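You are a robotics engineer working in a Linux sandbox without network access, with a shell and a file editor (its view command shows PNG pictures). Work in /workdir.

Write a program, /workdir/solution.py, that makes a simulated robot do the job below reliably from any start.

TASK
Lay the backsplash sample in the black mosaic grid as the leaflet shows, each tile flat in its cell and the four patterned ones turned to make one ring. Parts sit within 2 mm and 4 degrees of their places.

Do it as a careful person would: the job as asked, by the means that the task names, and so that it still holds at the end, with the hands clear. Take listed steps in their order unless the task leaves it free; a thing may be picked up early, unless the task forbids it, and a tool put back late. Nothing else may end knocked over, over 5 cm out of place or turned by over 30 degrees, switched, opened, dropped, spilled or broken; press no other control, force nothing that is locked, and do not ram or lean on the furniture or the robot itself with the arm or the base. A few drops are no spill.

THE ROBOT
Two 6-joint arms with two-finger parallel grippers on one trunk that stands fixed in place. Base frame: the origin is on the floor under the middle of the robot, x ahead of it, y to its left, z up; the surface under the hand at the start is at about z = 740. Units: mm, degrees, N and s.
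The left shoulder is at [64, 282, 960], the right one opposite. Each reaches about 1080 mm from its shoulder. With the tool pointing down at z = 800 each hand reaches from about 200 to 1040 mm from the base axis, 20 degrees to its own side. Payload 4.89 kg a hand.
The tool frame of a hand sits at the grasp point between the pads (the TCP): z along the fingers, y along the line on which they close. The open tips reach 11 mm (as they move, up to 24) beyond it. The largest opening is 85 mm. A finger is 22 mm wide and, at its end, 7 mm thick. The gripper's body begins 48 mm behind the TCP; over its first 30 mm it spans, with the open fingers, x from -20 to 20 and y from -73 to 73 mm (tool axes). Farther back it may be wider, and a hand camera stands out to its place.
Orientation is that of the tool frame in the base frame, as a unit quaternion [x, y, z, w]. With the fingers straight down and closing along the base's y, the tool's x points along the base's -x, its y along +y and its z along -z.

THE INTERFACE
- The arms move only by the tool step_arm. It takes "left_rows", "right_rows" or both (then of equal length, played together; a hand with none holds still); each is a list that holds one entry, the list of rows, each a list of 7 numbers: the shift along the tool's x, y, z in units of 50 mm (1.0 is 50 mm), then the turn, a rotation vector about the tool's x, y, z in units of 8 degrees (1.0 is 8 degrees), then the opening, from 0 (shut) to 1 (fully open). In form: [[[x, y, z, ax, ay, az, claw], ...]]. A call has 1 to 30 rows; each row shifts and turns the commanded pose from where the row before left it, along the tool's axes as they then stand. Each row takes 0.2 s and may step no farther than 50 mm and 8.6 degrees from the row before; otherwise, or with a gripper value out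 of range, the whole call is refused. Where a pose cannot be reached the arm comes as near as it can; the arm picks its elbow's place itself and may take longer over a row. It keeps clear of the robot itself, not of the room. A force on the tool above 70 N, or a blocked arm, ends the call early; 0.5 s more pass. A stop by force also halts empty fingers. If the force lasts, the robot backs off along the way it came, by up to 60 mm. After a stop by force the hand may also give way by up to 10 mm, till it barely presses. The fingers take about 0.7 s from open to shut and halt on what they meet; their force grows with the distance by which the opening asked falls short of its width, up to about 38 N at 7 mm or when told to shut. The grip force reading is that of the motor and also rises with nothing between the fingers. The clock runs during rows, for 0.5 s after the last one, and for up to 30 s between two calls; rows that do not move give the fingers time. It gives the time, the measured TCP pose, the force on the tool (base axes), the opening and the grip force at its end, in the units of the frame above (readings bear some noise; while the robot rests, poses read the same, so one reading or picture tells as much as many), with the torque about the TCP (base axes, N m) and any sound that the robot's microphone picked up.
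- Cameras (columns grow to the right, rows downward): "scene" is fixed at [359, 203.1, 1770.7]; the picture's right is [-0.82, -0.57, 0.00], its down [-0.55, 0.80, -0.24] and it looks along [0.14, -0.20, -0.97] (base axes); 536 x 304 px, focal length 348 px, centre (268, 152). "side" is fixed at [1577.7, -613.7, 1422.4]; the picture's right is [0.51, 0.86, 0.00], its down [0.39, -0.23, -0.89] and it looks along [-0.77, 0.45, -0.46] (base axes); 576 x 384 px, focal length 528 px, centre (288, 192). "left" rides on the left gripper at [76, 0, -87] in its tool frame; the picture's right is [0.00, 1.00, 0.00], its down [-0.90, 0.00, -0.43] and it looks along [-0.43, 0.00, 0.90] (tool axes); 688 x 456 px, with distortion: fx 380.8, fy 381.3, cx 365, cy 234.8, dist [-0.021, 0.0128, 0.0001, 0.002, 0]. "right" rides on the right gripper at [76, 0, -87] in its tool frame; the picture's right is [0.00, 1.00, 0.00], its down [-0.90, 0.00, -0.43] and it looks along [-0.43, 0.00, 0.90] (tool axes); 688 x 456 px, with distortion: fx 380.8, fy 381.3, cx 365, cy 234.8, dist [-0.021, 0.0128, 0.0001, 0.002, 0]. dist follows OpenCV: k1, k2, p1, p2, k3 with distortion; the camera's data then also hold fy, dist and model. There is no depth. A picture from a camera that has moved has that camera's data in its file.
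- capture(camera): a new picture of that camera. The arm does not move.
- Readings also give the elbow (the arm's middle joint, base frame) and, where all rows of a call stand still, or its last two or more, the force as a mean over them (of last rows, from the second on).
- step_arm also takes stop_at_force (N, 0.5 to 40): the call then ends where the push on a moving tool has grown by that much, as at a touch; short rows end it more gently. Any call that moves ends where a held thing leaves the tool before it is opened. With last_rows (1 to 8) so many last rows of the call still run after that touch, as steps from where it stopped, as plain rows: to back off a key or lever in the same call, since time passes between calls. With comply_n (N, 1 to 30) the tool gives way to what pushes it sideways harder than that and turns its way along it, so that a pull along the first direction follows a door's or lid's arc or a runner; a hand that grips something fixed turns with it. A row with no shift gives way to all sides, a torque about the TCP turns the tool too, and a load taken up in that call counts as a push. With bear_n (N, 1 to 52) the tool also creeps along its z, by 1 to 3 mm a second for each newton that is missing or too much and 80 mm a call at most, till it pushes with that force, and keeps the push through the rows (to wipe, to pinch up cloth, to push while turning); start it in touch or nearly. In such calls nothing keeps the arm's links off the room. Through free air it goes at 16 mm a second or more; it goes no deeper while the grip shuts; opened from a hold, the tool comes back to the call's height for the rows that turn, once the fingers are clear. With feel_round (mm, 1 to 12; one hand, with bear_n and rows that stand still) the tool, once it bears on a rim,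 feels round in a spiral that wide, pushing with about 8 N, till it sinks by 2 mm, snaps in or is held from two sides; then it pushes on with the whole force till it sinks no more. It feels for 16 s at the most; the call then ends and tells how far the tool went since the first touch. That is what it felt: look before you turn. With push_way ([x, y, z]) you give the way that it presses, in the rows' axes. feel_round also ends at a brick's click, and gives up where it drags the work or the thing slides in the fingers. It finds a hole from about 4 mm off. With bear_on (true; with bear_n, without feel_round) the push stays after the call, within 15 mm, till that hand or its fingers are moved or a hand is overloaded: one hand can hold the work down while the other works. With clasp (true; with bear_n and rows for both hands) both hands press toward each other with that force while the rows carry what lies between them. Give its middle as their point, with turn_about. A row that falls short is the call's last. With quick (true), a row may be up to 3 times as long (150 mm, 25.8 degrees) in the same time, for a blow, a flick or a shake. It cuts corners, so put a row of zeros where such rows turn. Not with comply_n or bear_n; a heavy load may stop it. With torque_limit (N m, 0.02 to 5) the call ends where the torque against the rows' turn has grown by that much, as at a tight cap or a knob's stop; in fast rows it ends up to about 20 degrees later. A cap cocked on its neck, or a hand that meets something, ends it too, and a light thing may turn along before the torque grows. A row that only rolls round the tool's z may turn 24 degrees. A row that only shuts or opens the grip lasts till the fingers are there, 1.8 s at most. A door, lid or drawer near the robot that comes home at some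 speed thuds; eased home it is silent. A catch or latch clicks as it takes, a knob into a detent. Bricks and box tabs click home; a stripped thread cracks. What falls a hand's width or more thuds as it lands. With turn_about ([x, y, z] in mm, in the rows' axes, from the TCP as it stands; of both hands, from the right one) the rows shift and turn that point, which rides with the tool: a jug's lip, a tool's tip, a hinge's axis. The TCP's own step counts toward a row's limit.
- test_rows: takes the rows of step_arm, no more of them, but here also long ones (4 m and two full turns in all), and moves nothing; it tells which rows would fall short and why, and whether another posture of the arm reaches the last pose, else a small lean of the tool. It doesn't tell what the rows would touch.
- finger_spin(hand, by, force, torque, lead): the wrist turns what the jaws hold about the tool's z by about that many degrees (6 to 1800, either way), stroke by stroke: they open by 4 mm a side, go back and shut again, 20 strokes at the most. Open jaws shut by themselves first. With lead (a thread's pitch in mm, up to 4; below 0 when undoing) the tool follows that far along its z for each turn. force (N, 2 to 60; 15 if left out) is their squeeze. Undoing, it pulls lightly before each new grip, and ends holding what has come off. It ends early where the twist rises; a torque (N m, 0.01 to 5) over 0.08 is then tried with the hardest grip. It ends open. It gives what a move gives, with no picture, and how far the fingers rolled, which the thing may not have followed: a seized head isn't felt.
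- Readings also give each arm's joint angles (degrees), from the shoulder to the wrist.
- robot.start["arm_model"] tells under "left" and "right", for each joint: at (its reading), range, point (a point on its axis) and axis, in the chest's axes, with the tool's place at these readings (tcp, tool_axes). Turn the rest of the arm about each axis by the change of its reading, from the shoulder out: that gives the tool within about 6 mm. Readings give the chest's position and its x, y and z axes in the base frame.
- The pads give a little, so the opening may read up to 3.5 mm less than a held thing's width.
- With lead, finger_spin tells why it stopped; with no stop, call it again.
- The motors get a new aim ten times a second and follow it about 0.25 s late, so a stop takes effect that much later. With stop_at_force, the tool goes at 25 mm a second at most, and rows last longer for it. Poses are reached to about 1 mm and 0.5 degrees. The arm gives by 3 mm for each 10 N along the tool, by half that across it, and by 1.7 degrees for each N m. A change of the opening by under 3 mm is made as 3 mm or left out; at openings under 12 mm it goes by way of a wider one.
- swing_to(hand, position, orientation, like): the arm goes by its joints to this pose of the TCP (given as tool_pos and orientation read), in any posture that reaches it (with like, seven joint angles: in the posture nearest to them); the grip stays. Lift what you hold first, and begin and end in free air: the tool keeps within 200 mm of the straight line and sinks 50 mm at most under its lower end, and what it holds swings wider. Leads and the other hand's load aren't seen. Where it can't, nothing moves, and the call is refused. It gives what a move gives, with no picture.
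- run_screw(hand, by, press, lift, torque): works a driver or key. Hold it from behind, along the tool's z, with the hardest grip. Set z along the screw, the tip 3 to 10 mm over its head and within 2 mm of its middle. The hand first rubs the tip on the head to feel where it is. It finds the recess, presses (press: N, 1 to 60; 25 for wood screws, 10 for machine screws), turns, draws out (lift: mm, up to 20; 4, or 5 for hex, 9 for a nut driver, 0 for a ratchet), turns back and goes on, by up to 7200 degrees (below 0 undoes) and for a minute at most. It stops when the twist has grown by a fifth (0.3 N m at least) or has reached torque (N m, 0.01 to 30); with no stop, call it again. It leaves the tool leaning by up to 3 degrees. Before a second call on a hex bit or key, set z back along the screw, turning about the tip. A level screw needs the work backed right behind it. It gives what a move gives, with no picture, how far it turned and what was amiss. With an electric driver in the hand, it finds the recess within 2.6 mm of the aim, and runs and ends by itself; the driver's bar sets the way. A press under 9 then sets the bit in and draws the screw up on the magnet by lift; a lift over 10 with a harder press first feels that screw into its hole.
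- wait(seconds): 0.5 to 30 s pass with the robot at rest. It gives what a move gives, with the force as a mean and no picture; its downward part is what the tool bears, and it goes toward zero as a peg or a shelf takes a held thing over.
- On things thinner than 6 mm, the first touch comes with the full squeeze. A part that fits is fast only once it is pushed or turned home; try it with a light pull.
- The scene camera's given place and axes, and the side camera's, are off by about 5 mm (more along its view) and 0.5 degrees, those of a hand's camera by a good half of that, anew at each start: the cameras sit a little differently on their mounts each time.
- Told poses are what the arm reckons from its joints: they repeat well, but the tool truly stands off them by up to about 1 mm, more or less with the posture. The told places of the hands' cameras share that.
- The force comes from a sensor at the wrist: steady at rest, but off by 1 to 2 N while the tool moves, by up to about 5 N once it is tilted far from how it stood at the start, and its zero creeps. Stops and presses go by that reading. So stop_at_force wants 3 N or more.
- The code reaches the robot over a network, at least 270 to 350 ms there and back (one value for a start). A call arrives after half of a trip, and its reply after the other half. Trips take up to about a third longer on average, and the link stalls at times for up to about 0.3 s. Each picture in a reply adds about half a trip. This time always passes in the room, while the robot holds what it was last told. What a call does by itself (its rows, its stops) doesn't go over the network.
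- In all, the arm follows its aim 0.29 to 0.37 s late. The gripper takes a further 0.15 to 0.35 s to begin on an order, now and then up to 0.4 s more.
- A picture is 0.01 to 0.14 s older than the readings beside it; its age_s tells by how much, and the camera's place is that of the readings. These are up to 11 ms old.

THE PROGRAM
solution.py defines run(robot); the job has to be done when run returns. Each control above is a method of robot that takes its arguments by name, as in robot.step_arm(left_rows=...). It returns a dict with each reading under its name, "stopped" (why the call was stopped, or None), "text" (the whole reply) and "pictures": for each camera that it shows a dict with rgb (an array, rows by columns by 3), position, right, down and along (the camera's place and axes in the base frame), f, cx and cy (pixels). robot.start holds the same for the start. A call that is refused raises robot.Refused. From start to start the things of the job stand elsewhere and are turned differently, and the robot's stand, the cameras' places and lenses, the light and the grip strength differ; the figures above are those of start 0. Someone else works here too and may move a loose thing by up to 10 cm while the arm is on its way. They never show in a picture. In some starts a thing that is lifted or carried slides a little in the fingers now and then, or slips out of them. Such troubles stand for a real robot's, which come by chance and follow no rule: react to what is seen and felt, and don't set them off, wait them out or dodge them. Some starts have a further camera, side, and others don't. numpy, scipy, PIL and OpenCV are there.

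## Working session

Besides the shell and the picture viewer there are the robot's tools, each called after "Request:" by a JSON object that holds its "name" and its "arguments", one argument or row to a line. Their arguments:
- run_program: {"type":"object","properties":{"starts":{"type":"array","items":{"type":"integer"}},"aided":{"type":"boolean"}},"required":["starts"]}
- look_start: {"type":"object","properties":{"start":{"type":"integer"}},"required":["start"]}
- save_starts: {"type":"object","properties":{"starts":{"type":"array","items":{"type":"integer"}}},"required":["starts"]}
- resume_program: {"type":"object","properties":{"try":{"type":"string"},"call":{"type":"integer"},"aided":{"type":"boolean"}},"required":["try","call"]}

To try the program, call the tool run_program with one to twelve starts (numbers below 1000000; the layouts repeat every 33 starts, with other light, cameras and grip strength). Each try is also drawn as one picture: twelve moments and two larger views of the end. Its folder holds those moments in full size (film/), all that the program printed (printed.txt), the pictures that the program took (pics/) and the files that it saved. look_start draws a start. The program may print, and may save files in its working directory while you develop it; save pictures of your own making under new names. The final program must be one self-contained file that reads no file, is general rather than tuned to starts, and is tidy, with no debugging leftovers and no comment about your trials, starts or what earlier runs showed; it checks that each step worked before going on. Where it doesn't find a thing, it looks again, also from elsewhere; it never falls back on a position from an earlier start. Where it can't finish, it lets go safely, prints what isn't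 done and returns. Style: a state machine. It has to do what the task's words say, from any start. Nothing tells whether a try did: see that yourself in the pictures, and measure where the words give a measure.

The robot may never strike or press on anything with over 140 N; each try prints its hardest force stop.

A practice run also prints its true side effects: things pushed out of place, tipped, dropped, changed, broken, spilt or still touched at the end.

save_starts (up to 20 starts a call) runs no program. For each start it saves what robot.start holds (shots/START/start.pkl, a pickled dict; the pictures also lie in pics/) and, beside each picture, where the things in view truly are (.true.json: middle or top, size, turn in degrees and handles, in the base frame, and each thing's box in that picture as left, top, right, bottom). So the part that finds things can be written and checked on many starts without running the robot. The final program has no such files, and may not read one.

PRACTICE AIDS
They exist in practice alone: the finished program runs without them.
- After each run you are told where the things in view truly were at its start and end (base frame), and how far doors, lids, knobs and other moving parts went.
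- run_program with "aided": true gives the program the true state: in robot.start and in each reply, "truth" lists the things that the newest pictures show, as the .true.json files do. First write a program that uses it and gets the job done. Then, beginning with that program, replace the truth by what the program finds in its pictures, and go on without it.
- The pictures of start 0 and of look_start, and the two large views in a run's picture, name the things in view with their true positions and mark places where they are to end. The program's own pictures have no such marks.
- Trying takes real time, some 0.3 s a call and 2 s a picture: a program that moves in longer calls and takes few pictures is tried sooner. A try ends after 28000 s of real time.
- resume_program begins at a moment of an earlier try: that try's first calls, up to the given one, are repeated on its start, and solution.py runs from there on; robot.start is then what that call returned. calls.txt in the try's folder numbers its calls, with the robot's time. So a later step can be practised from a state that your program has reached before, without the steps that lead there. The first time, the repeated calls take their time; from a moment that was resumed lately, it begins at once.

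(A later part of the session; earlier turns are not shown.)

```bash
cd /workdir/dev; cat parts/70_job*
```

```text
# ------------------------------------------------------------------- the job

STATIONS = ((455, 1245, -14 * DEG), (490, 1280, 25 * DEG))   # x, z and lean for a look at the bench
MOST_STEPS, MOST_TROUBLES, MOST_SURVEYS, MOST_TAPS = 600, 45, 3, 4
FLUSH, PROUD = 0.9, 1.7
SURE = 2.5      # a tile's place in more doubt than this wants a closer look


class NoWay(Trouble):
    """An arm can't get to a place; it has not moved."""


class Job:
    """A state machine: each state is a method that gives the next one."""

    def __init__(self, robot):
        self.robot, readings = robot, dict(robot.start)
        self.arms = [Arm(robot, side, readings) for side in ("left", "right")]
        self.arm = self.arms[1]
        self.world = self.planner = self.move = self.load = None
        self.stations, self.close_views, self.surveyed_grid, self.surveys = [], [], None, 0
        self.unsearched, self.taps = [], [0] * len(PLAN)
        self.displaced = np.zeros(2)    # by how much the hands have moved the grid

    def run(self):
        state, troubles = self.survey, 0
        for _ in range(MOST_STEPS):
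            try:
                state = state()
            except (Trouble, self.robot.Refused) as trouble:
                print(f"{state.__name__}: {trouble}")
                troubles += 1
                state = self.recover if troubles <= MOST_TROUBLES else None
            if state is None:
                break
        self.finish()

    # -- moving and looking

    def held_on(self, stopped):
        """Checks, after a move, that it ran through and that the load is still there."""
        if self.load and stopped:
            self.arm.grip(0)
        if self.load and self.arm.width < self.load.tile.kind.size[1] - 5:
            raise Trouble(f"the {self.load.tile.kind.name} tile left the hand")
        if stopped:
            raise Trouble(f"the {self.arm.side} arm was stopped: {stopped}")

    def travel(self, goal):
        arm, load = self.arm, self.load and (self.load.tile.kind, self.load.held)
        ways = self.planner.route(arm, goal, arm.width if load else max(arm.width, arm.opening), load)
        way = next((way for way in itertools.islice(ways, 6) if arm.can_follow(way)), None)
        if way is None:
            raise NoWay(f"the {arm.side} arm has no way to {np.round(goal[:3])}")
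        arm.parked = False
        self.held_on(arm.move(*way, step=25.0 if load else 45.0))

    def park(self, arm):
        if not arm.parked:
            self.arm = arm
            self.travel(arm.rest)
            arm.parked = True

    def go(self, arm, goal, opening=None):
        """Brings an arm to a goal, with the other one out of its way."""
        for other in self.arms:
            if other is not arm:
                self.park(other)
        self.arm = arm
        if opening is not None:
            arm.opening = opening
        self.travel(goal)

    def view_of(self, point, distances, other_eye=None):
        """A picture of a place, by the arm at work if it can."""
        arms = [self.arm] if self.load else sorted(self.arms, key=lambda arm: arm is not self.arm)
        for some, arm in itertools.product((distances, np.add(distances, 200)), arms):
            for aim in self.planner.viewpoints(arm, point, some, other_eye)[:3]:
                try:
                    self.go(arm, aim, None if self.load else AJAR)
                except NoWay:
                    continue
                view = arm.look()
                view.blockers += [self.load.solid(view)] if self.load else []
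                return view
        raise Trouble(f"no camera gets a view of {np.round(point)}")

    def find_grid_again(self):
        """Finds the grid after it has been moved."""
        for distances in ((260, 320), (400, 480)):
            if self.world.seek_grid(self.view_of(self.world.grid[:3], distances)):
                return
        raise Trouble("the grid does not show")

    def lose(self, tile, near):
        """Gives a tile up for lost, to be sought near a place first."""
        self.world.tiles = [other for other in self.world.tiles if other is not tile]
        self.unsearched, self.world.examined = self.world.search_spots(near), []

    def review(self, tile):
        """Measures a loose tile from nearby."""
        tile.doubt = min(tile.doubt, SURE)
        if tile not in self.world.notice(self.view_of(tile.pose[:3], (220, 280, 350)), 750):
            self.lose(tile, tile.pose)

    # -- getting to know the bench

    def survey(self):
        """Takes pictures from high up, finds the grid in them and maps what stands round it."""
        self.surveys += 1
        for arm in self.arms:
            if self.planner:
                self.park(arm)
            arm.opening = OPEN
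        move_both(self.arms, [at_height(arm.aim, max(arm.aim[2], 1150)) for arm in self.arms])
        self.stations, aside = [], 230 + 40 * (self.surveys - 1)
        for x, z, lean in STATIONS:
            pictures = []
            for back, out in ((0, 0), (0, 80), (70, 0)):
                dx, dz = back * heading(lean + 25 * DEG)
                move_both(self.arms, [np.array([x - dx, arm.outward * (aside + out), z - dz, lean, 0, 0])
                                      for arm in self.arms])
                pictures.append([arm.look() for arm in self.arms])
            for arm, views in zip(self.arms, zip(*pictures)):
                self.stations.append((arm, views[0], apply(np.linalg.inv(views[0].frame), stereo_points(*views))))
        move_both(self.arms, [arm.rest for arm in self.arms])
        for arm in self.arms:
            arm.parked = True
        views = [view for _, view, _ in self.stations]
        score, grid = max((find_grid(view, AREA_LOW, AREA_HIGH) for view in views), key=lambda found: found[0])
        for arm in self.arms:
            colours = [bench_colour(view, grid) for own, view, _ in self.stations if own is arm]
            arm.bench = next((colour for colour in colours if colour is not None), None)
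        if score < (0.45 if self.world else 0.7) or any(arm.bench is None for arm in self.arms):
            print("survey: the grid does not show")
            return self.survey if self.surveys < MOST_SURVEYS else None
        if self.world is None:
            self.world = World(grid)
            self.planner = Planner(self.world, self.arms)
        self.world.set_grid(grid)
        self.surveyed_grid, self.world.attempts, self.world.examined = self.world.grid, [], []
        self.map_room()
        return self.calibrate

    def map_room(self):
        for arm, view, _ in self.stations:
            view.remount(arm.mount)
            view.bench = arm.bench
        points = trusted_points([apply(view.frame, cloud) for _, view, cloud in self.stations],
                                [view for _, view, _ in self.stations])
        self.world.room = Room(points, self.surveyed_grid, self.world.things()[1:])

    def calibrate(self):
        """Finds how a hand's camera truly sits, by looks at the grid from several sides."""
        arm = next((arm for arm in self.arms if not arm.calibrated), None)
        if arm is None:
            return self.take_stock
        world, fits, yaws = self.world, [], []
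        for distance in (280, 200, 300, 220, 260, 240, 320, 210):
            options = self.planner.viewpoints(arm, world.grid[:3], np.array([0, 50, 110]) + distance)
            if not options:
                break
            aim = max(options, key=lambda aim: min([70 * DEG] + [abs(wrap(aim[5] - yaw)) for yaw in yaws]))
            yaws.append(aim[5])
            try:
                self.go(arm, aim, OPEN)
            except NoWay:
                continue
            before, fit = world.grid, world.seek_grid(arm.look(), loose=8.0)
            if np.linalg.norm(world.grid[:2] - before[:2]) > 14:
                fits, yaws = [], yaws[-1:]
            fits += [fit] if fit else []
            if len(fits) == 4:
                break
        if len(fits) < 3:
            raise Trouble(f"the {arm.side} camera got too few views of the grid")
        mount, grid, miss = solve_mount(fits)
        if miss > 0.7:
            raise Trouble(f"the {arm.side} camera's views of the grid do not agree")
        arm.mount, arm.calibrated = mount, True
        world.set_grid(grid)
        self.close_views += [fit.edges[0].view for fit in fits]
        return self.calibrate

    def take_stock(self):
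        """Finds the tiles and the free parts of the bench in the pictures so far."""
        world, views = self.world, [view for _, view, _ in self.stations]
        grid, world.grid, world.tiles = world.grid, self.surveyed_grid, []
        self.map_room()
        for view in views:
            world.notice(view, 1150)
        self.map_room()
        world.grid = grid
        for view in self.close_views:
            world.notice(view)
        world.room.map_bench(views, [(self.surveyed_grid, GRID_SIZE)] + world.things())
        self.close_views, self.unsearched = [], world.search_spots()
        return self.choose

    # -- deciding and searching

    def choose(self):
        """Picks the next move toward the first of the leaflet's steps that is not done."""
        world = self.world
        if world.filled - world.felt:
            return self.feel_seat
        if not world.empty():
            return self.inspect
        world.hints = [hint for hint in world.hints if hint[0] in world.missing()]
        if world.hints:
            return self.examine
        if world.missing() and self.unsearched:
            return self.search
        kind = PLAN[world.empty()[0]][0]
        self.move = self.planner.next_move(kind)
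        if isinstance(self.move, Carry):
            return self.pick
        if self.move:
            return self.drag_tile if isinstance(self.move, Drag) and self.move.tile else self.move_grid
        if any(tile.doubt > SURE for tile in world.tiles):
            return self.look_closer
        print(f"choose: no way to lay a {kind.name} tile")
        return self.survey if self.surveys < MOST_SURVEYS else None

    def look_closer(self):
        self.review(max(self.world.tiles, key=lambda tile: tile.doubt))
        return self.choose

    def search(self):
        """Looks at the next place where a missing tile may lie."""
        view = self.view_of(np.r_[self.unsearched.pop(0), TABLE_Z + 10], (370, 440))
        self.world.notice(view, 750)
        self.world.gather_hints(view)
        return self.choose

    def examine(self):
        """Follows the next hint, with close looks from two sides."""
        world = self.world
        kind, near = world.hints.pop(0)
        world.examined.append((kind, near))
        point = np.r_[near, GRID_Z + 10]
        first = self.view_of(point, (190, 250))
        if world.see_grid(first) is None and gap_to(near, world.grid, GRID_SIZE) < 0:
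            self.find_grid_again()
        second = self.view_of(point, (190, 250), first.eye)
        world.see_grid(second, fixed=True)
        world.account_for(kind, near, [first, second])
        return self.choose

    # -- carrying a tile

    def confirm(self, tile, view):
        """Tells whether a tile still lies where it is to be taken, and looks for it if not."""
        if tile.stray:
            self.world.see_grid(view)
            if self.world.see_stray(view, tile):
                return True
        elif tile in self.world.notice(view):
            return True
        if tile in self.world.tiles and not tile.stray:
            self.review(tile)
        else:
            self.lose(tile, tile.pose)
        return False

    def pick(self):
        """Measures a tile from just above it, grips it and lifts it."""
        grasp = self.move.grasp
        arm, tile, quarter = grasp.arm, grasp.tile, grasp.key[1]
        self.world.note(grasp.key, tile.pose)
        for _ in range(3):
            self.go(arm, moved(grasp.aim, z=HOVER), AJAR)
            grasp = self.confirm(tile, arm.look()) and self.planner.regrasp(grasp)
            if not grasp:
                return self.choose
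            if arm.miss(grasp.aim) < 25:
                break
        arm.opening = grasp.opening
        arm.move(moved(grasp.aim, z=30), step=20.0)
        arm.settle(moved(grasp.aim, z=16), 1.0)
        short = arm.feel_down(grasp.aim[2])
        if short > 1.8 or arm.miss(grasp.aim) > 3:
            raise Trouble(f"the fingers stay {short:.1f} mm short of their grasp")
        arm.grip(0)
        if abs(arm.width - tile.kind.size[1]) > 3.5:
            raise Trouble(f"the fingers shut to {arm.width:.1f} mm on the {tile.kind.name} tile")
        self.world.tiles.remove(tile)
        self.load = Load(tile, quarter, gripped(arm.tool, tile.pose, quarter))
        self.held_on(arm.move(at_height(arm.aim, max(arm.aim[2] + 15, CARRY_Z)), step=12.0))
        return self.carry

    def seat(self):
        """The aim that puts the load where it is to go; None if the arm can't bring it there."""
        arm, load, move = self.arm, self.load, self.move
        if move.cell is not None:
            seat = self.planner.best_seat(arm, load.tile.kind, load.held, move.cell, arm.aim[5], -6)
            move.target = seat and seat[1]
        return None if move.target is None else arm.unwound(aim_of(move.target @ np.linalg.inv(load.held)))

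    def carry(self):
        """Brings the load over its place, and there measures both."""
        arm, load, world = self.arm, self.load, self.world
        for _ in range(5):
            aim = self.seat()
            if aim is None:
                break
            self.go(arm, at_height(aim, CARRY_Z))
            view = arm.look()
            if not load.measure(view):
                raise Trouble(f"the {load.tile.kind.name} tile does not show between the fingers")
            view.blockers.append(load.solid(view))
            if self.move.cell is None:
                world.notice(view)
                if not self.planner.is_free(load.tile.kind, pose_of(self.move.target)):
                    break
            elif world.see_grid(view) is None:
                self.find_grid_again()
                continue
            aim = self.seat()
            if aim is not None and arm.miss(aim) < 8:
                return self.lay
        raise Trouble(f"the {load.tile.kind.name} tile can't be brought to its place")

    def lay(self):
        """Lowers the load as far as the fingers can go, and lets go of it."""
        arm, tile, move, world = self.arm, self.load.tile, self.move, self.world
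        aim = self.seat()
        lowest = max(aim[2], self.planner.lowest(aim, tile.kind.size[1]) + 1.0)
        arm.settle(at_height(aim, max(lowest + 5, aim[2] + 13)), 0.7)
        self.held_on(None)
        short = arm.feel_down(lowest)
        self.held_on(None)
        if short > 2.5 and move.cell is not None:
            raise Trouble(f"the {tile.kind.name} tile stays {short:.1f} mm short of its place")
        self.let_go()
        if move.cell is None:
            world.tiles.append(Tile(tile.kind, lying(tile.kind, move.target[:2, 3], pose_of(move.target)[5]), 3.0))
            return self.choose
        world.filled.add(move.cell)
        return self.check

    def let_go(self):
        arm, self.load = self.arm, None
        arm.grip(arm.width + 9)
        arm.rise(14)
        arm.opening = AJAR
        arm.rise(HOVER - 14)

    def check(self):
        """Looks whether the tile just laid sits in its cell."""
        view, cell = self.arm.look(), self.move.cell
        if self.world.see_grid(view) and self.world.sits(view, cell):
            return self.choose
        return self.question([cell])

    def feel_seat(self):
        """Puts a fingertip on a laid tile, which stands proud if it rides on a rib."""
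        world = self.world
        cell = min(world.filled - world.felt)
        world.felt.add(cell)
        self.taps[cell] += 1
        tap = self.taps[cell] <= MOST_TAPS and self.planner.tap(cell)
        if not tap:
            return self.choose
        height = self.touch(*tap)
        self.arm.rise(PRESS_HOVER)
        if abs(height - FLUSH) < PROUD:
            return self.choose
        world.proud = {cell}
        return self.question([cell])

    def question(self, cells):
        """Takes these cells for empty till a closer look tells more."""
        world = self.world
        world.filled -= set(cells)
        world.felt -= set(cells)
        world.hints = [(PLAN[cell][0], world.cell(cell)[:2, 3]) for cell in cells]
        self.unsearched = world.search_spots(world.grid)
        return self.examine

    def put_back(self):
        """Brings a load that gives trouble back to the bench."""
        arm, load = self.arm, self.load
        target = self.planner.resting_place(arm, load.tile, load.held, self.arms)
        target = frame_of(load.tile.pose) if target is None else target
        self.go(arm, at_height(aim_of(target @ np.linalg.inv(load.held)), CARRY_Z))
        return self.set_down

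    def set_down(self):
        """Lowers the load on whatever lies below it, and lets go."""
        arm, load = self.arm, self.load
        arm.feel_down(self.planner.lowest(arm.aim, arm.width) + 1.0)
        self.lose(load.tile, arm.aim)
        self.let_go()
        return self.choose

    # -- sliding things

    def touch(self, arm, aim):
        """Brings the shut fingers down on something; tells how far above the aim they meet it."""
        self.go(arm, moved(aim, z=PRESS_HOVER), 0.0)
        arm.grip(0)
        arm.settle(moved(aim, z=12), 1.5)
        return arm.feel_down(aim[2] - 9) - 9

    def slide(self, move, force):
        """Presses the shut fingers on something and draws it along; tells how far they went."""
        arm, aim = move.arm, move.aim
        off = self.touch(arm, aim)
        if not -7 < off < 4.5:
            raise Trouble(f"the fingers meet nothing within {off:.1f} mm of the expected height")
        start, press = arm.aim, {"bear_n": force, "push_way": list(map(float, -UP @ arm.tool[:3, :3]))}
        stopped = arm.play(arm.still(3), **press)
        for _ in range(8):
            rest = start[:2] + move.shift - arm.aim[:2]
            if stopped or rest @ unit(move.shift) < 3:
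                break
            stopped = arm.play(arm.rows([moved(arm.aim, *rest)], 5.0)[:MOST_ROWS], **press)
        went = arm.aim[:2] - start[:2]
        arm.move(moved(arm.aim, *(-2 * unit(went)), 6), at_height(arm.aim, aim[2] + PRESS_HOVER), step=15.0)
        return went

    def push(self, move):
        """Sets the open fingers down beside the grid and pushes it along; tells how far it went."""
        arm, way = move.arm, unit(move.shift)
        self.go(arm, moved(move.aim, z=HOVER), OPEN)
        arm.settle(moved(move.aim, z=30), 1.5)
        if arm.feel_down(move.aim[2]) > 2.5:
            raise Trouble("the fingers don't get down beside the grid")
        arm.move(moved(move.aim, *move.shift), step=5.0, stop_at_force=35.0)
        clear = moved(arm.aim, *(-SHOVE_GAP * way))
        arm.move(clear, moved(clear, z=HOVER), step=15.0)
        return clear[:2] - move.aim[:2]

    def drag_tile(self):
        """Slides a tile to where it can be taken, or a stray one into its cell."""
        tile, world = self.move.tile, self.world
        if tile.doubt > SURE:
            self.review(tile)
            return self.choose
        world.note(self.move.key, tile.pose)
        went = self.slide(self.move, 5.0)
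        if tile.stray:
            self.lose(tile, tile.pose)
            world.hints.insert(0, (tile.kind, tile.pose[:2] + went / 2))
            return self.examine
        tile.pose, tile.doubt = shifted(tile.pose, went), 10.0
        view = self.view_of(shifted(tile.pose, -went / 2)[:3], (260, 330))
        if tile not in world.notice(view, 750):
            self.lose(tile, tile.pose)
        return self.choose

    def move_grid(self):
        """Pulls or pushes the grid, after a look at it and at its way."""
        move, world = self.move, self.world
        planned = world.grid
        world.note(move.key, planned)
        view = self.view_of(shifted(planned, move.shift / 2)[:3], (330, 400))
        if world.see_grid(view, 2.0) is None:
            self.find_grid_again()
        world.notice(view)
        before = world.grid
        off = before[:2] + turned(move.aim[:2] - planned[:2], before[5] - planned[5]) - move.aim[:2]
        if np.linalg.norm(off) > 6 or self.planner.lane(move)[1]:
            return self.choose
        move.aim = moved(move.aim, *off)
        world.grid = shifted(before, self.push(move) if isinstance(move, Shove) else self.slide(move, 11.0))
        try:
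            self.find_grid_again()
        finally:
            self.displaced += world.grid[:2] - before[:2]
        return self.choose

    # -- ending

    def inspect(self):
        """Looks the whole sample over once more."""
        world, unseen, amiss = self.world, self.world.filled - self.world.vouched, []
        world.tiles = []
        for _ in range(3):
            if unseen:
                view = self.view_of(np.mean([world.cell(cell)[:3, 3] for cell in unseen], 0), (330, 400))
                if world.see_grid(view, 2.0) is None:
                    self.find_grid_again()
                    continue
                verdicts = {cell: world.sits(view, cell) for cell in unseen}
                amiss += [cell for cell in unseen if verdicts[cell] is False]
                unseen = {cell for cell in unseen if verdicts[cell] is None}
        return self.question([*amiss, *unseen]) if amiss or unseen else self.return_grid

    def return_grid(self):
        """Pushes the grid back by as much as the hands have moved it."""
        self.move = self.planner.way_back(-self.displaced)
        return self.move_grid if self.move else None

    def recover(self):
        """Gets the hand up and clear after a step that went wrong."""
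        arm = self.arm
        if self.planner is None:
            return None
        if self.load and arm.width < self.load.tile.kind.size[1] - 5:
            self.lose(self.load.tile, arm.aim)
            self.load = None
        if self.load is None and arm.opening == 0 and arm.width > 4:
            arm.grip(arm.width + 9)
        if arm.aim[2] < CARRY_Z - 3:
            arm.move(at_height(arm.aim, CARRY_Z), step=12.0)
        if self.load is None:
            return self.choose if all(arm.calibrated for arm in self.arms) else self.calibrate
        self.load.troubles += 1
        return (self.carry, self.carry, self.put_back, self.put_back, self.set_down)[min(self.load.troubles, 5) - 1]

    def finish(self):
        """Lets go of any load, takes the hands away and tells how the job stands."""
        steps = [self.set_down] * bool(self.load) + [partial(self.park, arm) for arm in self.arms if self.planner]
        for step in steps:
            try:
                step()
            except (Trouble, self.robot.Refused) as trouble:
                print(f"finish: {trouble}")
        empty = self.world.empty() if self.world else range(len(PLAN))
        if empty:
            print("Not done: cells without their tile:", ", ".join(PLAN[cell][0].name for cell in empty))
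        else:
            print("Done: all tiles are laid.")
        if np.linalg.norm(self.displaced) > 40:
            print(f"Not done: the grid stands {np.linalg.norm(self.displaced):.0f} mm from its place.")


def run(robot):
    Job(robot).run()
```

```bash
cd /workdir/dev; cat parts/60_plan*
```

```text
# ------------------------------------------------------------------ planning

FINGER_HALF, FINGER_THICK = 11.0, 7.5
GRIP_DEPTH, LEAST_DEPTH = 7.0, 4.8
HOVER = 58.0            # of the TCP over a grasp, for a look at the tile
PRESS_HOVER = 30.0      # of the shut fingers over a tile, before and after a slide
CARRY_Z = TABLE_Z + 72  # of the TCP with a load
SHOVE_GAP = 8.0         # between the fingers and the grid before a push
LOW_TOP = TABLE_Z + 36  # tiles and grid stay below this
MARGINS = (6.0, -2.0, -10.0)    # round the arm's ample balls; the later ones where there is no other way
AJAR = 72.0             # the opening of an empty hand on its way


@dataclass
class Grasp:
    arm: Arm
    tile: Tile
    key: tuple          # side, quarter turns against the tile, shift along the fingers' width
    aim: np.ndarray
    opening: float
    cost: float

    @property
    def held(self):
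        """The tile in the tool's frame."""
        return np.linalg.inv(tool_frame(self.aim)) @ frame_of(self.tile.pose)


@dataclass
class Carry:
    """Take a tile to a cell or, if that is None, to a place on the bench."""
    grasp: Grasp
    cell: int
    target: np.ndarray  # the tile's frame there


@dataclass
class Drag:
    """Slide a tile, or with None the grid, under the shut fingers."""
    arm: Arm
    tile: Tile
    key: tuple
    aim: np.ndarray     # where the fingers bear on it
    shift: np.ndarray


@dataclass
class Shove:
    """Push the grid by one of its sides, with both open fingers."""
    arm: Arm
    key: tuple
    aim: np.ndarray     # where the fingers stand beside it
    shift: np.ndarray


def shifted(pose, xy):
    return pose + np.r_[xy, 0, 0, 0, 0]


def touching(aims):
    """The aims at which the lowest part of the shut fingers, not the TCP, is at these aims' places."""
    aims = np.array(aims, float)
    tips = np.array([(x, y, tip_length(0)) for x in (-11, 11) for y in (-7, 7)])
    corners = np.einsum("...ij,kj->...ki", axes_of(aims), tips)
    weights = np.exp(-corners[..., 2:])
    aims[..., :3] -= (weights * corners).sum(-2) / weights.sum(-2)
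    return aims


class Planner:
    def __init__(self, world, arms):
        self.world, self.arms = world, arms
        self.margin = MARGINS[0]

    def without(self, tiles, plan, *arguments):
        """What a plan gives with some tiles out of the way."""
        known, self.world.tiles = self.world.tiles, [t for t in self.world.tiles if t not in tiles]
        result = plan(*arguments)
        self.world.tiles = known
        return result

    # -- what the arms can do

    def leeway(self, arm, aims, width, load=None):
        """For each aim the reach to spare and the arm's room; `load` is a kind and its held frame."""
        aims = np.asarray(aims, float)
        spare, centres, radii = arm.posture(aims, width)
        room = (self.world.room.room_round(centres) - radii).min(1)
        room = np.minimum(room, (centres[:, :, 2] - radii - LOW_TOP)[:, radii > 23].min(1) + 6)
        if load:
            kind, held = load
            half = kind.size[1] / 2
            spots = apply(held, np.outer([-1, 0, 1], [kind.size[0] / 2 - half, 0, 0]))
            spots = aims[:, None, :3] + np.einsum("nij,kj->nki", axes_of(aims), spots)
            room = np.minimum(room, self.world.room.room_round(spots).min(1) - 1.3 * half)
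        return spare - 4 - max(self.margin, 0), room - self.margin

    def ease(self, arm, aims, width, rise, load=None):
        """How well the arm can come down on each aim; below 0 if it can't."""
        aims = arm.unwound(aims)
        column = np.concatenate([moved(aims, z=k * rise) for k in (0, 0.5, 1)])
        return np.minimum(*self.leeway(arm, column, width, load)).reshape(3, -1).min(0)

    def route(self, arm, goal, width, load=None):
        """Aims that lead the arm clear of everything to a goal, as short and low as may be."""
        start, goal = arm.aim, arm.unwound(goal)
        spare, room = self.leeway(arm, [start, goal], width, load)
        least_spare, least_room = min(spare.min(), 0) - 3, min(room.min() - 1, 12)

        def length(way):
            steps = np.diff([start, *way], axis=0)
            return np.linalg.norm(steps[:, :3] * [1, 1, 3 if load else 1], axis=1).sum()

        ways = [[goal], [np.r_[start[:3], goal[3:]], goal], [np.r_[goal[:3], start[3:]], goal]]
        middle, low = (start + goal) / 2, max(start[2], goal[2])
        for z in {low, low + 50, low + 120, max(low, 1080), max(low, 1180)}:
            ways += [[at_height(start, z), goal], [at_height(goal, z), goal],
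                     [at_height(start, z), at_height(goal, z), goal]]
            for x, y in itertools.product((-240, -120, -50, 0, 50, 120, 240), repeat=2):
                via = at_height(moved(middle, x, y), z)
                first, last = np.r_[via[:3], start[3:]], np.r_[via[:3], goal[3:]]
                ways += [[via, goal], [first, last, goal], [at_height(start, z), first, last, goal],
                         [first, last, at_height(goal, z), goal]]
        for way in sorted(ways, key=lambda way: round(length(way)) + 5 * len(way)):
            aims = between([start, *way], 15, 6 * DEG)
            spare, room = self.leeway(arm, aims, width, load)
            ends = np.minimum(np.arange(len(aims)), np.arange(len(aims))[::-1])
            if spare.min() >= least_spare and (room >= np.minimum(least_room + ends, max(least_room, 8))).all():
                yield way

    def viewpoints(self, arm, point, distances, other_eye=None):
        """Aims from which the hand's camera has a point in the middle of its picture, the best first;
        if another picture's eye is given, only those that show the point from a different side."""
        point = np.asarray(point, float)
        bearing = arm.bearing(point)
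        options = np.array(list(itertools.product(distances, range(-150, 151, 30), (0, 15, 30, 45, -15))), float)
        aims = np.array([np.r_[point, lean * DEG * heading(bearing), bearing + turn * DEG] for _, turn, lean in options])
        axes, distance = axes_of(aims), options[:, 0]
        sight = axes @ [-np.sin(15 * DEG), 0, np.cos(15 * DEG)]
        eyes = point - distance[:, None] * sight
        aims[:, :3] = eyes - axes @ arm.lens[:3, 3]
        aims = arm.unwound(aims)
        spare, room = self.leeway(arm, aims, OPEN)
        good = (spare > 15) & (room > 15) & (aims[:, 2] > LOW_TOP + 40) & (aims[:, 0] > 280)
        if other_eye is not None:
            good &= sight @ unit(point - other_eye) < np.cos(22 * DEG)
        cost = (distance * (1 + 1.5 * (1 + sight[:, 2])) + 15 * np.abs(aims[:, 5] - arm.aim[5])
                + 60 * np.hypot(*aims[:, 3:5].T))
        return [aims[k] for k in np.argsort(cost) if good[k] and not self.world.room.hidden(eyes[k], point[None])[0]]

    # -- taking a tile

    def bite(self, tile, quarter, along):
        """Where the fingers find room beside a tile: aim, opening and cost; None if they don't."""
        yaw, width = tile.pose[5] + quarter * 90 * DEG, tile.kind.size[1]
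        middle = tile.pose[:2] + along * heading(yaw)
        top = tile.top(middle + np.outer([-1, 1], width / 2 * heading(yaw + 90 * DEG))).min()
        best = None
        for play in (6.0, 4.5, 3.2, 2.3):
            one = patch((-FINGER_HALF - 2, FINGER_HALF + 2), (width / 2, width / 2 + FINGER_THICK + play + min(play, 3)))
            under = self.world.floor(middle + turned(np.vstack([one, -one]), yaw), tile).max()
            tips = max(top - GRIP_DEPTH, under + 0.3)
            cost = 3 * (6 - play) + 0.5 * abs(along) + 12 * (tips - top + GRIP_DEPTH)
            if top - tips >= LEAST_DEPTH and (best is None or cost < best[2]):
                best = np.r_[middle, tips + tip_length(width), 0, 0, yaw], width + 2 * play, cost
            if tips == top - GRIP_DEPTH:
                break
        return best

    def grasps(self, tile, arms=None, margin=0.0):
        """The ways to take a tile, the best first."""
        arms = [arm for arm in arms or self.arms if np.linalg.norm(tile.pose[:2] - arm.base[:2]) < 950 - margin]
        square = tile.kind.size[0] == tile.kind.size[1]
        found = []
        for quarter, along in itertools.product((0, 1) if square else (0,), (0, 7, -7) if square else (0, 12, -12, 22, -22)):
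            bite = self.bite(tile, quarter, along) if arms else None
            for arm in arms if bite else ():
                aim, opening, cost = bite
                aims = arm.unwound([aim, aim + [0, 0, 0, 0, 0, np.pi]])
                ease = np.minimum(self.ease(arm, aims, opening, HOVER), self.ease(arm, moved(aims, z=HOVER), AJAR, 0))
                for half in (0, 1):
                    key = (arm.side, quarter + 2 * half, along * (1 - 2 * half))
                    if ease[half] >= margin:
                        found.append(Grasp(arm, tile, key, aims[half], opening, cost + max(0, 30 - ease[half])))
        return sorted(found, key=lambda grasp: grasp.cost)

    def untried_grasps(self, tile):
        return [grasp for grasp in self.grasps(tile) if not self.world.tried(grasp.key, tile.pose)]

    def regrasp(self, grasp):
        """The same grasp on a tile that has been measured anew."""
        return next((new for new in self.grasps(grasp.tile, [grasp.arm], -4) if new.key == grasp.key), None)

    # -- laying it

    def best_seat(self, arm, kind, held, cell, yaw, margin=0.0):
        """The cost and the tile's frame of the best way to hold it in a cell, for a hand that comes with this yaw."""
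        frames = [self.world.cell(cell) @ frame_of([0, 0, 0, 0, 0, 2 * np.pi * k / kind.turns])
                  for k in range(kind.turns)]
        aims = arm.unwound([aim_of(frame @ np.linalg.inv(held)) for frame in frames])
        options = []
        for frame, aim, ease in zip(frames, aims, self.ease(arm, aims, kind.size[1] + 10, HOVER - 10, (kind, held))):
            fingers = frame[:2, 3] + np.outer([-1, 1], (kind.size[1] / 2 + 6) * heading(aim[5] + 90 * DEG))
            crowded = self.world.floor(fingers).max() > GRID_Z + GRID_RIDGE + 1
            if ease >= margin:
                options.append((max(0, 30 - ease) + 3 * abs(aim[5] - yaw) + 8 * crowded, frame))
        return min(options, key=lambda option: option[0], default=None)

    def lowest(self, aim, width):
        """The least height of the TCP at which the fingertips stay clear of what lies below."""
        one = patch((-FINGER_HALF, FINGER_HALF), (width / 2 + 0.5, width / 2 + FINGER_THICK))
        under = self.world.floor(aim[:2] + turned(np.vstack([one, -one]), aim[5])).max()
        return under + tip_length(width) + FINGER_HALF * np.hypot(*aim[3:5])

    def best_carry(self, grasps, cell):
        """The cost and the plan of the best way to bring a tile to a cell with one of these grasps."""
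        best = (np.inf, None)
        for grasp in grasps:
            if grasp.cost < best[0]:
                seat = self.best_seat(grasp.arm, grasp.tile.kind, grasp.held, cell, grasp.aim[5])
                cost = grasp.cost + seat[0] if seat else np.inf
                if cost < best[0]:
                    best = (cost, Carry(grasp, cell, seat[1]))
        return best

    def reach(self, arm, cell, shifts=((0, 0),)):
        """How easily an arm could lay a tile in a cell after each of these shifts of the grid."""
        kind, seat = PLAN[cell][0], pose_of(self.world.cell(cell))
        z = seat[2] + kind.size[2] / 2 - GRIP_DEPTH + tip_length(kind.size[1])
        yaws = seat[5] + np.arange(0, 360, 90 if kind.size[0] == kind.size[1] else 180) * DEG
        aims = [[*(seat[:2] + shift), z, 0, 0, yaw] for shift in shifts for yaw in yaws]
        return self.ease(arm, aims, kind.size[1] + 10, HOVER - 10).reshape(len(shifts), -1).max(1)

    def servers(self, cells):
        """The arms that can lay a tile in one of these cells."""
        return [arm for arm in self.arms if any(self.reach(arm, cell)[0] >= 0 for cell in cells)]

    def tap(self, cell):
        """An arm and an aim that put the shut fingers on a laid tile, near its middle; None if there are none."""
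        kind, seat = PLAN[cell][0], pose_of(self.world.cell(cell))
        along, turn = np.array(list(itertools.product((0, 0.2, -0.2), np.arange(4) * 90 * DEG))).T
        aims = np.tile(moved(seat, z=kind.size[2] / 2), (len(turn), 1))
        aims[:, :2] += np.outer(along * kind.size[0], heading(seat[5]))
        aims[:, 5] += turn
        options = [(10 * arm.parked + 30 * abs(off) + abs(aim[5] - arm.aim[5]), (arm, aim)) for arm in self.arms
                   for off, aim in zip(along, arm.unwound(touching(aims)))
                   if self.ease(arm, [aim], 0, PRESS_HOVER)[0] >= -6]
        return min(options, key=lambda option: option[0], default=(0, None))[1]

    # -- making a tile available

    def gaps(self, points, things):
        return np.min([gap_to(points, pose, size) for pose, size in things], 0)

    def is_free(self, kind, pose):
        return self.gaps(outline(pose, pose[5], kind.size), self.world.things()).min() > 8

    def places(self, tile, near, avoid=(), gap=20.0):
        """Free poses for a tile on the bench, the nearest first."""
        room, things = self.world.room, self.world.things(tile) + list(avoid)
        xy = room.xy[::2, ::2][room.usable[::2, ::2] > tile.kind.size[1] / 2 + 2]
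        xy = xy[self.gaps(xy, things) > tile.kind.size[1] / 2 + gap]
        yaws = self.world.grid[5] + np.arange(0, 360, 30) * DEG
        for spot in xy[np.argsort(np.linalg.norm(xy - near[:2], axis=1))]:
            edges = spot + turned(outline((0, 0), 0, tile.kind.size, 12), yaws[:, None])
            free = (self.gaps(edges, things).min(1) > gap) & (room.usable[room.index(edges)].min(1) > 0)
            for yaw in sorted(yaws[free], key=lambda yaw: abs(wrap(yaw - near[5]))):
                yield lying(tile.kind, spot, yaw)

    def grasps_at(self, tile, pose, arms, margin):
        """The grasps that there would be on a tile if it lay at this pose."""
        grasps = self.without([tile], self.grasps, Tile(tile.kind, pose, 0.0), arms, margin)
        return [grasp for grasp in grasps if grasp.cost < 26 and abs(grasp.key[2]) < 10]

    def resting_place(self, arm, tile, held, takers, avoid=()):
        """A tile's frame on the bench, where this arm can put it and one of the takers can take it."""
        for gap in (20.0, 14.0):
            for pose in self.places(tile, tile.pose, avoid, gap):
                if all(min(np.linalg.norm(pose[:2] - a.base[:2]) for a in group) < 905 for group in ([arm], takers)):
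                    aim = aim_of(frame_of(pose) @ np.linalg.inv(held))
                    if (self.ease(arm, [aim], AJAR, HOVER, (tile.kind, held))[0] >= 5
                            and self.grasps_at(tile, pose, takers, 10)):
                        return frame_of(pose)
        return None

    def presses(self, tile):
        """The ways to put a fingertip on a tile, the best first: arm, key (side, spot and lean) and aim."""
        xs, ys = ((0.0, off, -off) for off in np.maximum(np.array(tile.kind.size[:2]) / 2 - 9, 7))
        options = np.array(list(itertools.product(xs, ys, (0, 15, 26, 34, 42, 50), range(-60, 61, 15),
                                                  (0, 45, -45, 90, -90, 160, -160))))
        spots, (lean, swing, turn) = options[:, :2], options[:, 2:].T
        xy, found = tile.pose[:2] + turned(spots, tile.pose[5]), []
        for arm in self.arms:
            way = np.arctan2(*(tile.pose[:2] - arm.base[:2])[::-1]) + swing * DEG
            aims = np.c_[xy, tile.top(xy), (lean * DEG)[:, None] * heading(way), way + turn * DEG]
            aims = arm.unwound(touching(aims))
            ease = self.ease(arm, aims, 0, PRESS_HOVER)
            cost = (lean + 20 * (np.abs(spots) > 7).sum(1) + np.abs(swing) / 4 + np.abs(turn) / 20
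                    + 2 * np.maximum(0, 20 - ease))
            found += [(cost[k], arm, (arm.side, *options[k, :3]), aims[k]) for k in np.flatnonzero(ease >= 0)]
        return [(arm, key, aim) for _, arm, key, aim in sorted(found, key=lambda press: press[0])
                if not self.world.tried(key, tile.pose)]

    def drag(self, tile, shift, presses):
        """A slide by the best press that allows it. A liner that goes sideways tends to roll unless it is
        pressed on its rear edge."""
        if tile.kind is LINER:
            crosswise = unit(shift) @ heading(tile.pose[5] + 90 * DEG)
            rear = [press for press in presses if press[1][2] * crosswise < -1.5]
            presses = rear[:40] + [press for press in presses if press[1][2] == 0]
        return next((Drag(arm, tile, key, aim, shift) for arm, key, aim in presses[:80]
                     if self.ease(arm, np.linspace(aim, moved(aim, *shift), 6), 0, PRESS_HOVER).min() >= 0), None)

    def lanes(self, tile, takers, avoid):
        """Straight slides that end where a tile can be taken: the shift and the tiles in the way."""
        room, edge = self.world.room, outline(tile.pose, tile.pose[5], tile.kind.size, 8)
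        steps, found = np.arange(0, 270, 10.0), []
        others = [t for t in self.world.tiles if t is not tile]
        for way in heading(np.arange(0, 360, 10) * DEG):
            swept = edge + steps[:, None, None] * way
            gaps = np.array([gap_to(swept, pose, size).min(1) for pose, size in self.world.things(tile)])
            tight = gaps < np.minimum(gaps[:, :1] - 1, 6)
            standing = room.top[room.index(swept)]
            hemmed = ((standing > 0) & (standing < LOW_TOP + 15)).sum(1)
            inland = room.usable[room.index(swept.mean(1))]
            for k in range(2, len(steps)):
                if tight[0, k] or hemmed[k] > hemmed[0] or inland[k] < min(inland[0], 20):
                    break
                blockers = [t for t, close, gap in zip(others, tight[1:], gaps[1:]) if close[:k + 1].any()]
                pose = shifted(tile.pose, steps[k] * way)
                if len(blockers) > 2 or (avoid and self.gaps(swept[k], avoid).min() < 8):
                    continue
                if self.without(blockers, self.grasps_at, tile, pose, takers, 12):
                    found.append((steps[k] * way, blockers))
                    break
        return sorted(found, key=lambda lane: 200 * len(lane[1]) + np.linalg.norm(lane[0]))

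    def set_aside(self, tile, grasps, takers, avoid=()):
        """A carry to a free place on the bench."""
        for arm in self.arms:
            for grasp in [grasp for grasp in grasps if grasp.arm is arm][:2]:
                target = self.resting_place(arm, tile, grasp.held, takers, avoid)
                if target is not None:
                    return Carry(grasp, None, target)
        return None

    def free_up(self, tile, takers, avoid=(), depth=2):
        """A move that helps to bring a tile out of the zones, to where one of the takers can take it."""
        grasps = self.untried_grasps(tile)
        carry = self.set_aside(tile, grasps, takers, avoid)
        if carry:
            return carry
        presses = self.presses(tile)
        for shift, blockers in self.lanes(tile, takers if grasps else self.arms, avoid)[:8] if presses else ():
            drag = self.drag(tile, shift, presses)
            if drag and not blockers:
                return drag
            if drag and depth:
                lane = [(shifted(tile.pose, share * shift), tile.kind.size) for share in np.linspace(0, 1, 9)]
                move = self.free_up(blockers[0], self.arms, [*avoid, *lane], depth - 1)
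                if move:
                    return move
        return None

    def nudges(self, tile):
        """Short slides of a stray tile: into a cell that it nearly sits in, or to where the fingers find room."""
        world, kind = self.world, tile.kind
        for seat in (pose_of(world.cell(cell)) for cell in world.empty(kind)):
            off, turn = seat[:2] - tile.pose[:2], wrap(seat[5] - tile.pose[5], 2 * np.pi / kind.turns)
            if np.linalg.norm(off) < 20 and abs(turn) < 15 * DEG:
                yield off + 6 * unit(off)
        face = tile.pose[:2] + turned(patch(*[(-side / 2, side / 2) for side in kind.size[:2]]), tile.pose[5])
        support = world.floor(face, tile).max()
        for distance, way in itertools.product((14, 24, 36), heading(np.arange(0, 360, 30) * DEG)):
            under = np.array([world.floor(face + share * distance * way, tile).max() for share in (0.3, 0.6, 1)])
            pose = shifted(tile.pose, distance * way) * [1, 1, 0, 0, 0, 1]
            pose[2] = under[-1] + kind.size[2] / 2
            inside = gap_to(pose[:2], world.grid, GRID_SIZE) < -20 or under[-1] == TABLE_Z
            if under.max() <= support and inside and self.grasps_at(tile, pose, self.arms, 5):
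                yield distance * way

    def mend(self, tile, in_turn):
        """A move that helps to bring a stray tile into a cell or, if it isn't its turn, back on the bench."""
        grasps = self.untried_grasps(tile)
        carries = [self.best_carry(grasps, cell) for cell in self.world.empty(tile.kind) if in_turn]
        carry = min(carries, key=lambda option: option[0], default=(0, None))[1]
        carry = carry or self.set_aside(tile, grasps, self.arms)
        if carry:
            return carry
        presses = self.presses(tile)
        return next(filter(None, (self.drag(tile, shift, presses) for shift in self.nudges(tile))), None)

    # -- moving the grid

    def grid_ways(self):
        return heading(self.world.grid[5] + np.arange(4) * 90 * DEG)

    def free_run(self, way):
        """How far the grid can slide that way and still stand wholly on the bench, clear of what stands there."""
        grid, room, steps = self.world.grid, self.world.room, np.arange(0, 251, 5.0)
        foot, rim = (outline(grid, grid[5], GRID_SIZE[:2] + more) + steps[:, None, None] * way for more in (-8, 10))
        amiss = (~room.firm[room.index(foot)]).sum(1) + (room.top[room.index(rim)] > 0).sum(1)
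        return steps[np.argmax(np.r_[amiss > amiss[0], True]) - 1]

    def hook(self, shift):
        """A pull on the grid, by a rib of an empty cell."""
        way, options = unit(shift), []
        for cell in self.world.empty():
            kind, frame = PLAN[cell][0], self.world.cell(cell)
            half = np.abs(way @ frame[:2, :2]) @ kind.size[:2] / 2
            xy = frame[:2, 3] + way * max(half - FINGER_HALF - 3, 0)
            ahead, aside = turned(xy - self.world.grid[:2], -np.arctan2(way[1], way[0]))
            narrow = half < FINGER_HALF + 1
            for arm, turn in itertools.product(self.arms, (90, -90) if narrow else (0, 180)):
                yaw, key = np.arctan2(way[1], way[0]) + turn * DEG, (arm.side, "hook", cell, turn)
                aim = arm.unwound(touching([*xy, GRID_Z + GRID_FLOOR, 0, 0, yaw]))
                ease = self.ease(arm, np.linspace(aim, moved(aim, *shift), 4), 0, HOVER).min()
                if ease >= 0 and not self.world.tried(key, self.world.grid):
                    cost = (3 * abs(aside) - ahead + 200 * (kind is LINER) + max(0, 40 - ease)
                            + 3 * abs(aim[5] - arm.aim[5]))
                    options.append((cost, Drag(arm, None, key, aim, shift + 4 * way)))
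        return min(options, key=lambda option: option[0], default=(0, None))[1]

    def shove(self, shift):
        """A push on the middle of a side of the grid."""
        grid, way, options = self.world.grid, unit(shift), []
        half = np.abs(turned(way, -grid[5])) @ GRID_SIZE[:2] / 2
        xy = grid[:2] - (half + FINGER_HALF + SHOVE_GAP) * way
        for arm, turn in itertools.product(self.arms, (0, 180)):
            yaw, key = np.arctan2(way[1], way[0]) + turn * DEG, (arm.side, "shove", *np.round(way), turn)
            aim = arm.unwound([*xy, TABLE_Z + 4.5 + tip_length(OPEN), 0, 0, yaw])
            ease = self.ease(arm, np.linspace(aim, moved(aim, *shift), 4), OPEN, HOVER).min()
            if ease >= -6 and not self.world.tried(key, grid):
                options.append((5 * arm.parked + turn / 60 - min(ease, 30), Shove(arm, key, aim, shift + SHOVE_GAP * way)))
        return min(options, key=lambda option: option[0], default=(0, None))[1]

    def lane(self, move):
        """The zones that a move of the grid needs, and the tiles that lie in them."""
        zones = [(shifted(self.world.grid, share * move.shift), GRID_SIZE) for share in (0.5, 1.05)]
        zones += [(move.aim, (2 * FINGER_HALF, OPEN + 30))] if isinstance(move, Shove) else []
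        return zones, [tile for tile in self.world.tiles
                       if self.gaps(outline(tile.pose, tile.pose[5], tile.kind.size), zones).min() < 6]

    def better_places(self):
        """Shifts of the grid that bring more of the empty cells within reach, with the earlier cells counting more."""
        shifts = [np.zeros(2)] + [distance * way for way in self.grid_ways()
                                  for distance in np.arange(10, self.free_run(way) + 1, 5)]
        reach = np.transpose([np.max([self.reach(arm, cell, shifts) for arm in self.arms], 0)
                              for cell in self.world.empty()])
        better = [k for k in range(1, len(shifts)) if tuple(reach[k] >= 3) > tuple(reach[0] >= 0)]
        better.sort(key=lambda k: (tuple(reach[k] < 3), tuple(reach[k] < 8), np.linalg.norm(shifts[k])))
        return [shifts[k] for k in better]

    def bring_grid(self, urgent):
        """A move toward a better place for the grid. A pull needs an empty cell, a push can wait till it is urgent."""
        for shift in self.better_places()[:12]:
            move = self.shove(shift) or self.hook(shift)
            if isinstance(move, Shove) and not urgent:
                return None
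            if move:
                zones, blockers = self.lane(move)
                move = self.free_up(blockers[0], self.arms, zones) if blockers else move
            if move:
                return move
        return None

    def way_back(self, shift):
        """A push that takes the grid back by a part of this shift; the one away from the robot comes last."""
        for self.margin, way in itertools.product(MARGINS, sorted(self.grid_ways(), key=lambda way: way[0])):
            distance = min(shift @ way, self.free_run(way))
            move = self.shove(distance * way) if distance > 12 else None
            if move:
                return move
        return None

    # -- the next move

    def next_move(self, kind):
        """What to do next toward laying the tiles of this kind; None if there is no way."""
        for self.margin in MARGINS:
            mends = (self.mend(tile, tile.kind is kind) for tile in list(self.world.tiles) if tile.stray)
            move = next(filter(None, mends), None) or self.move_for(kind)
            if move:
                return move
        return None

    def move_for(self, kind):
        world = self.world
        cells = [cell for cell in world.empty(kind) if self.servers([cell])]
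        if not all(self.servers([cell]) for cell in world.empty()):
            move = self.bring_grid(urgent=not cells)
            if move:
                return move
        tiles = [tile for tile in world.loose(kind) if not tile.stray]
        if not tiles or not cells:
            return None
        options = [[self.best_carry(grasps, cell) for cell in cells] for grasps in map(self.untried_grasps, tiles)]
        pairs = zip(*linear_sum_assignment([[min(cost, 1e4) for cost, _ in row] for row in options]))
        direct = [options[t][c] for t, c in pairs if options[t][c][1]]
        if direct:
            return min(direct, key=lambda option: option[0] + 100 * option[1].grasp.arm.parked)[1]
        moves = (self.free_up(tile, self.servers(cells)) for tile in sorted(tiles, key=lambda tile: tile.pose[0]))
        return next(filter(None, moves), None)
```

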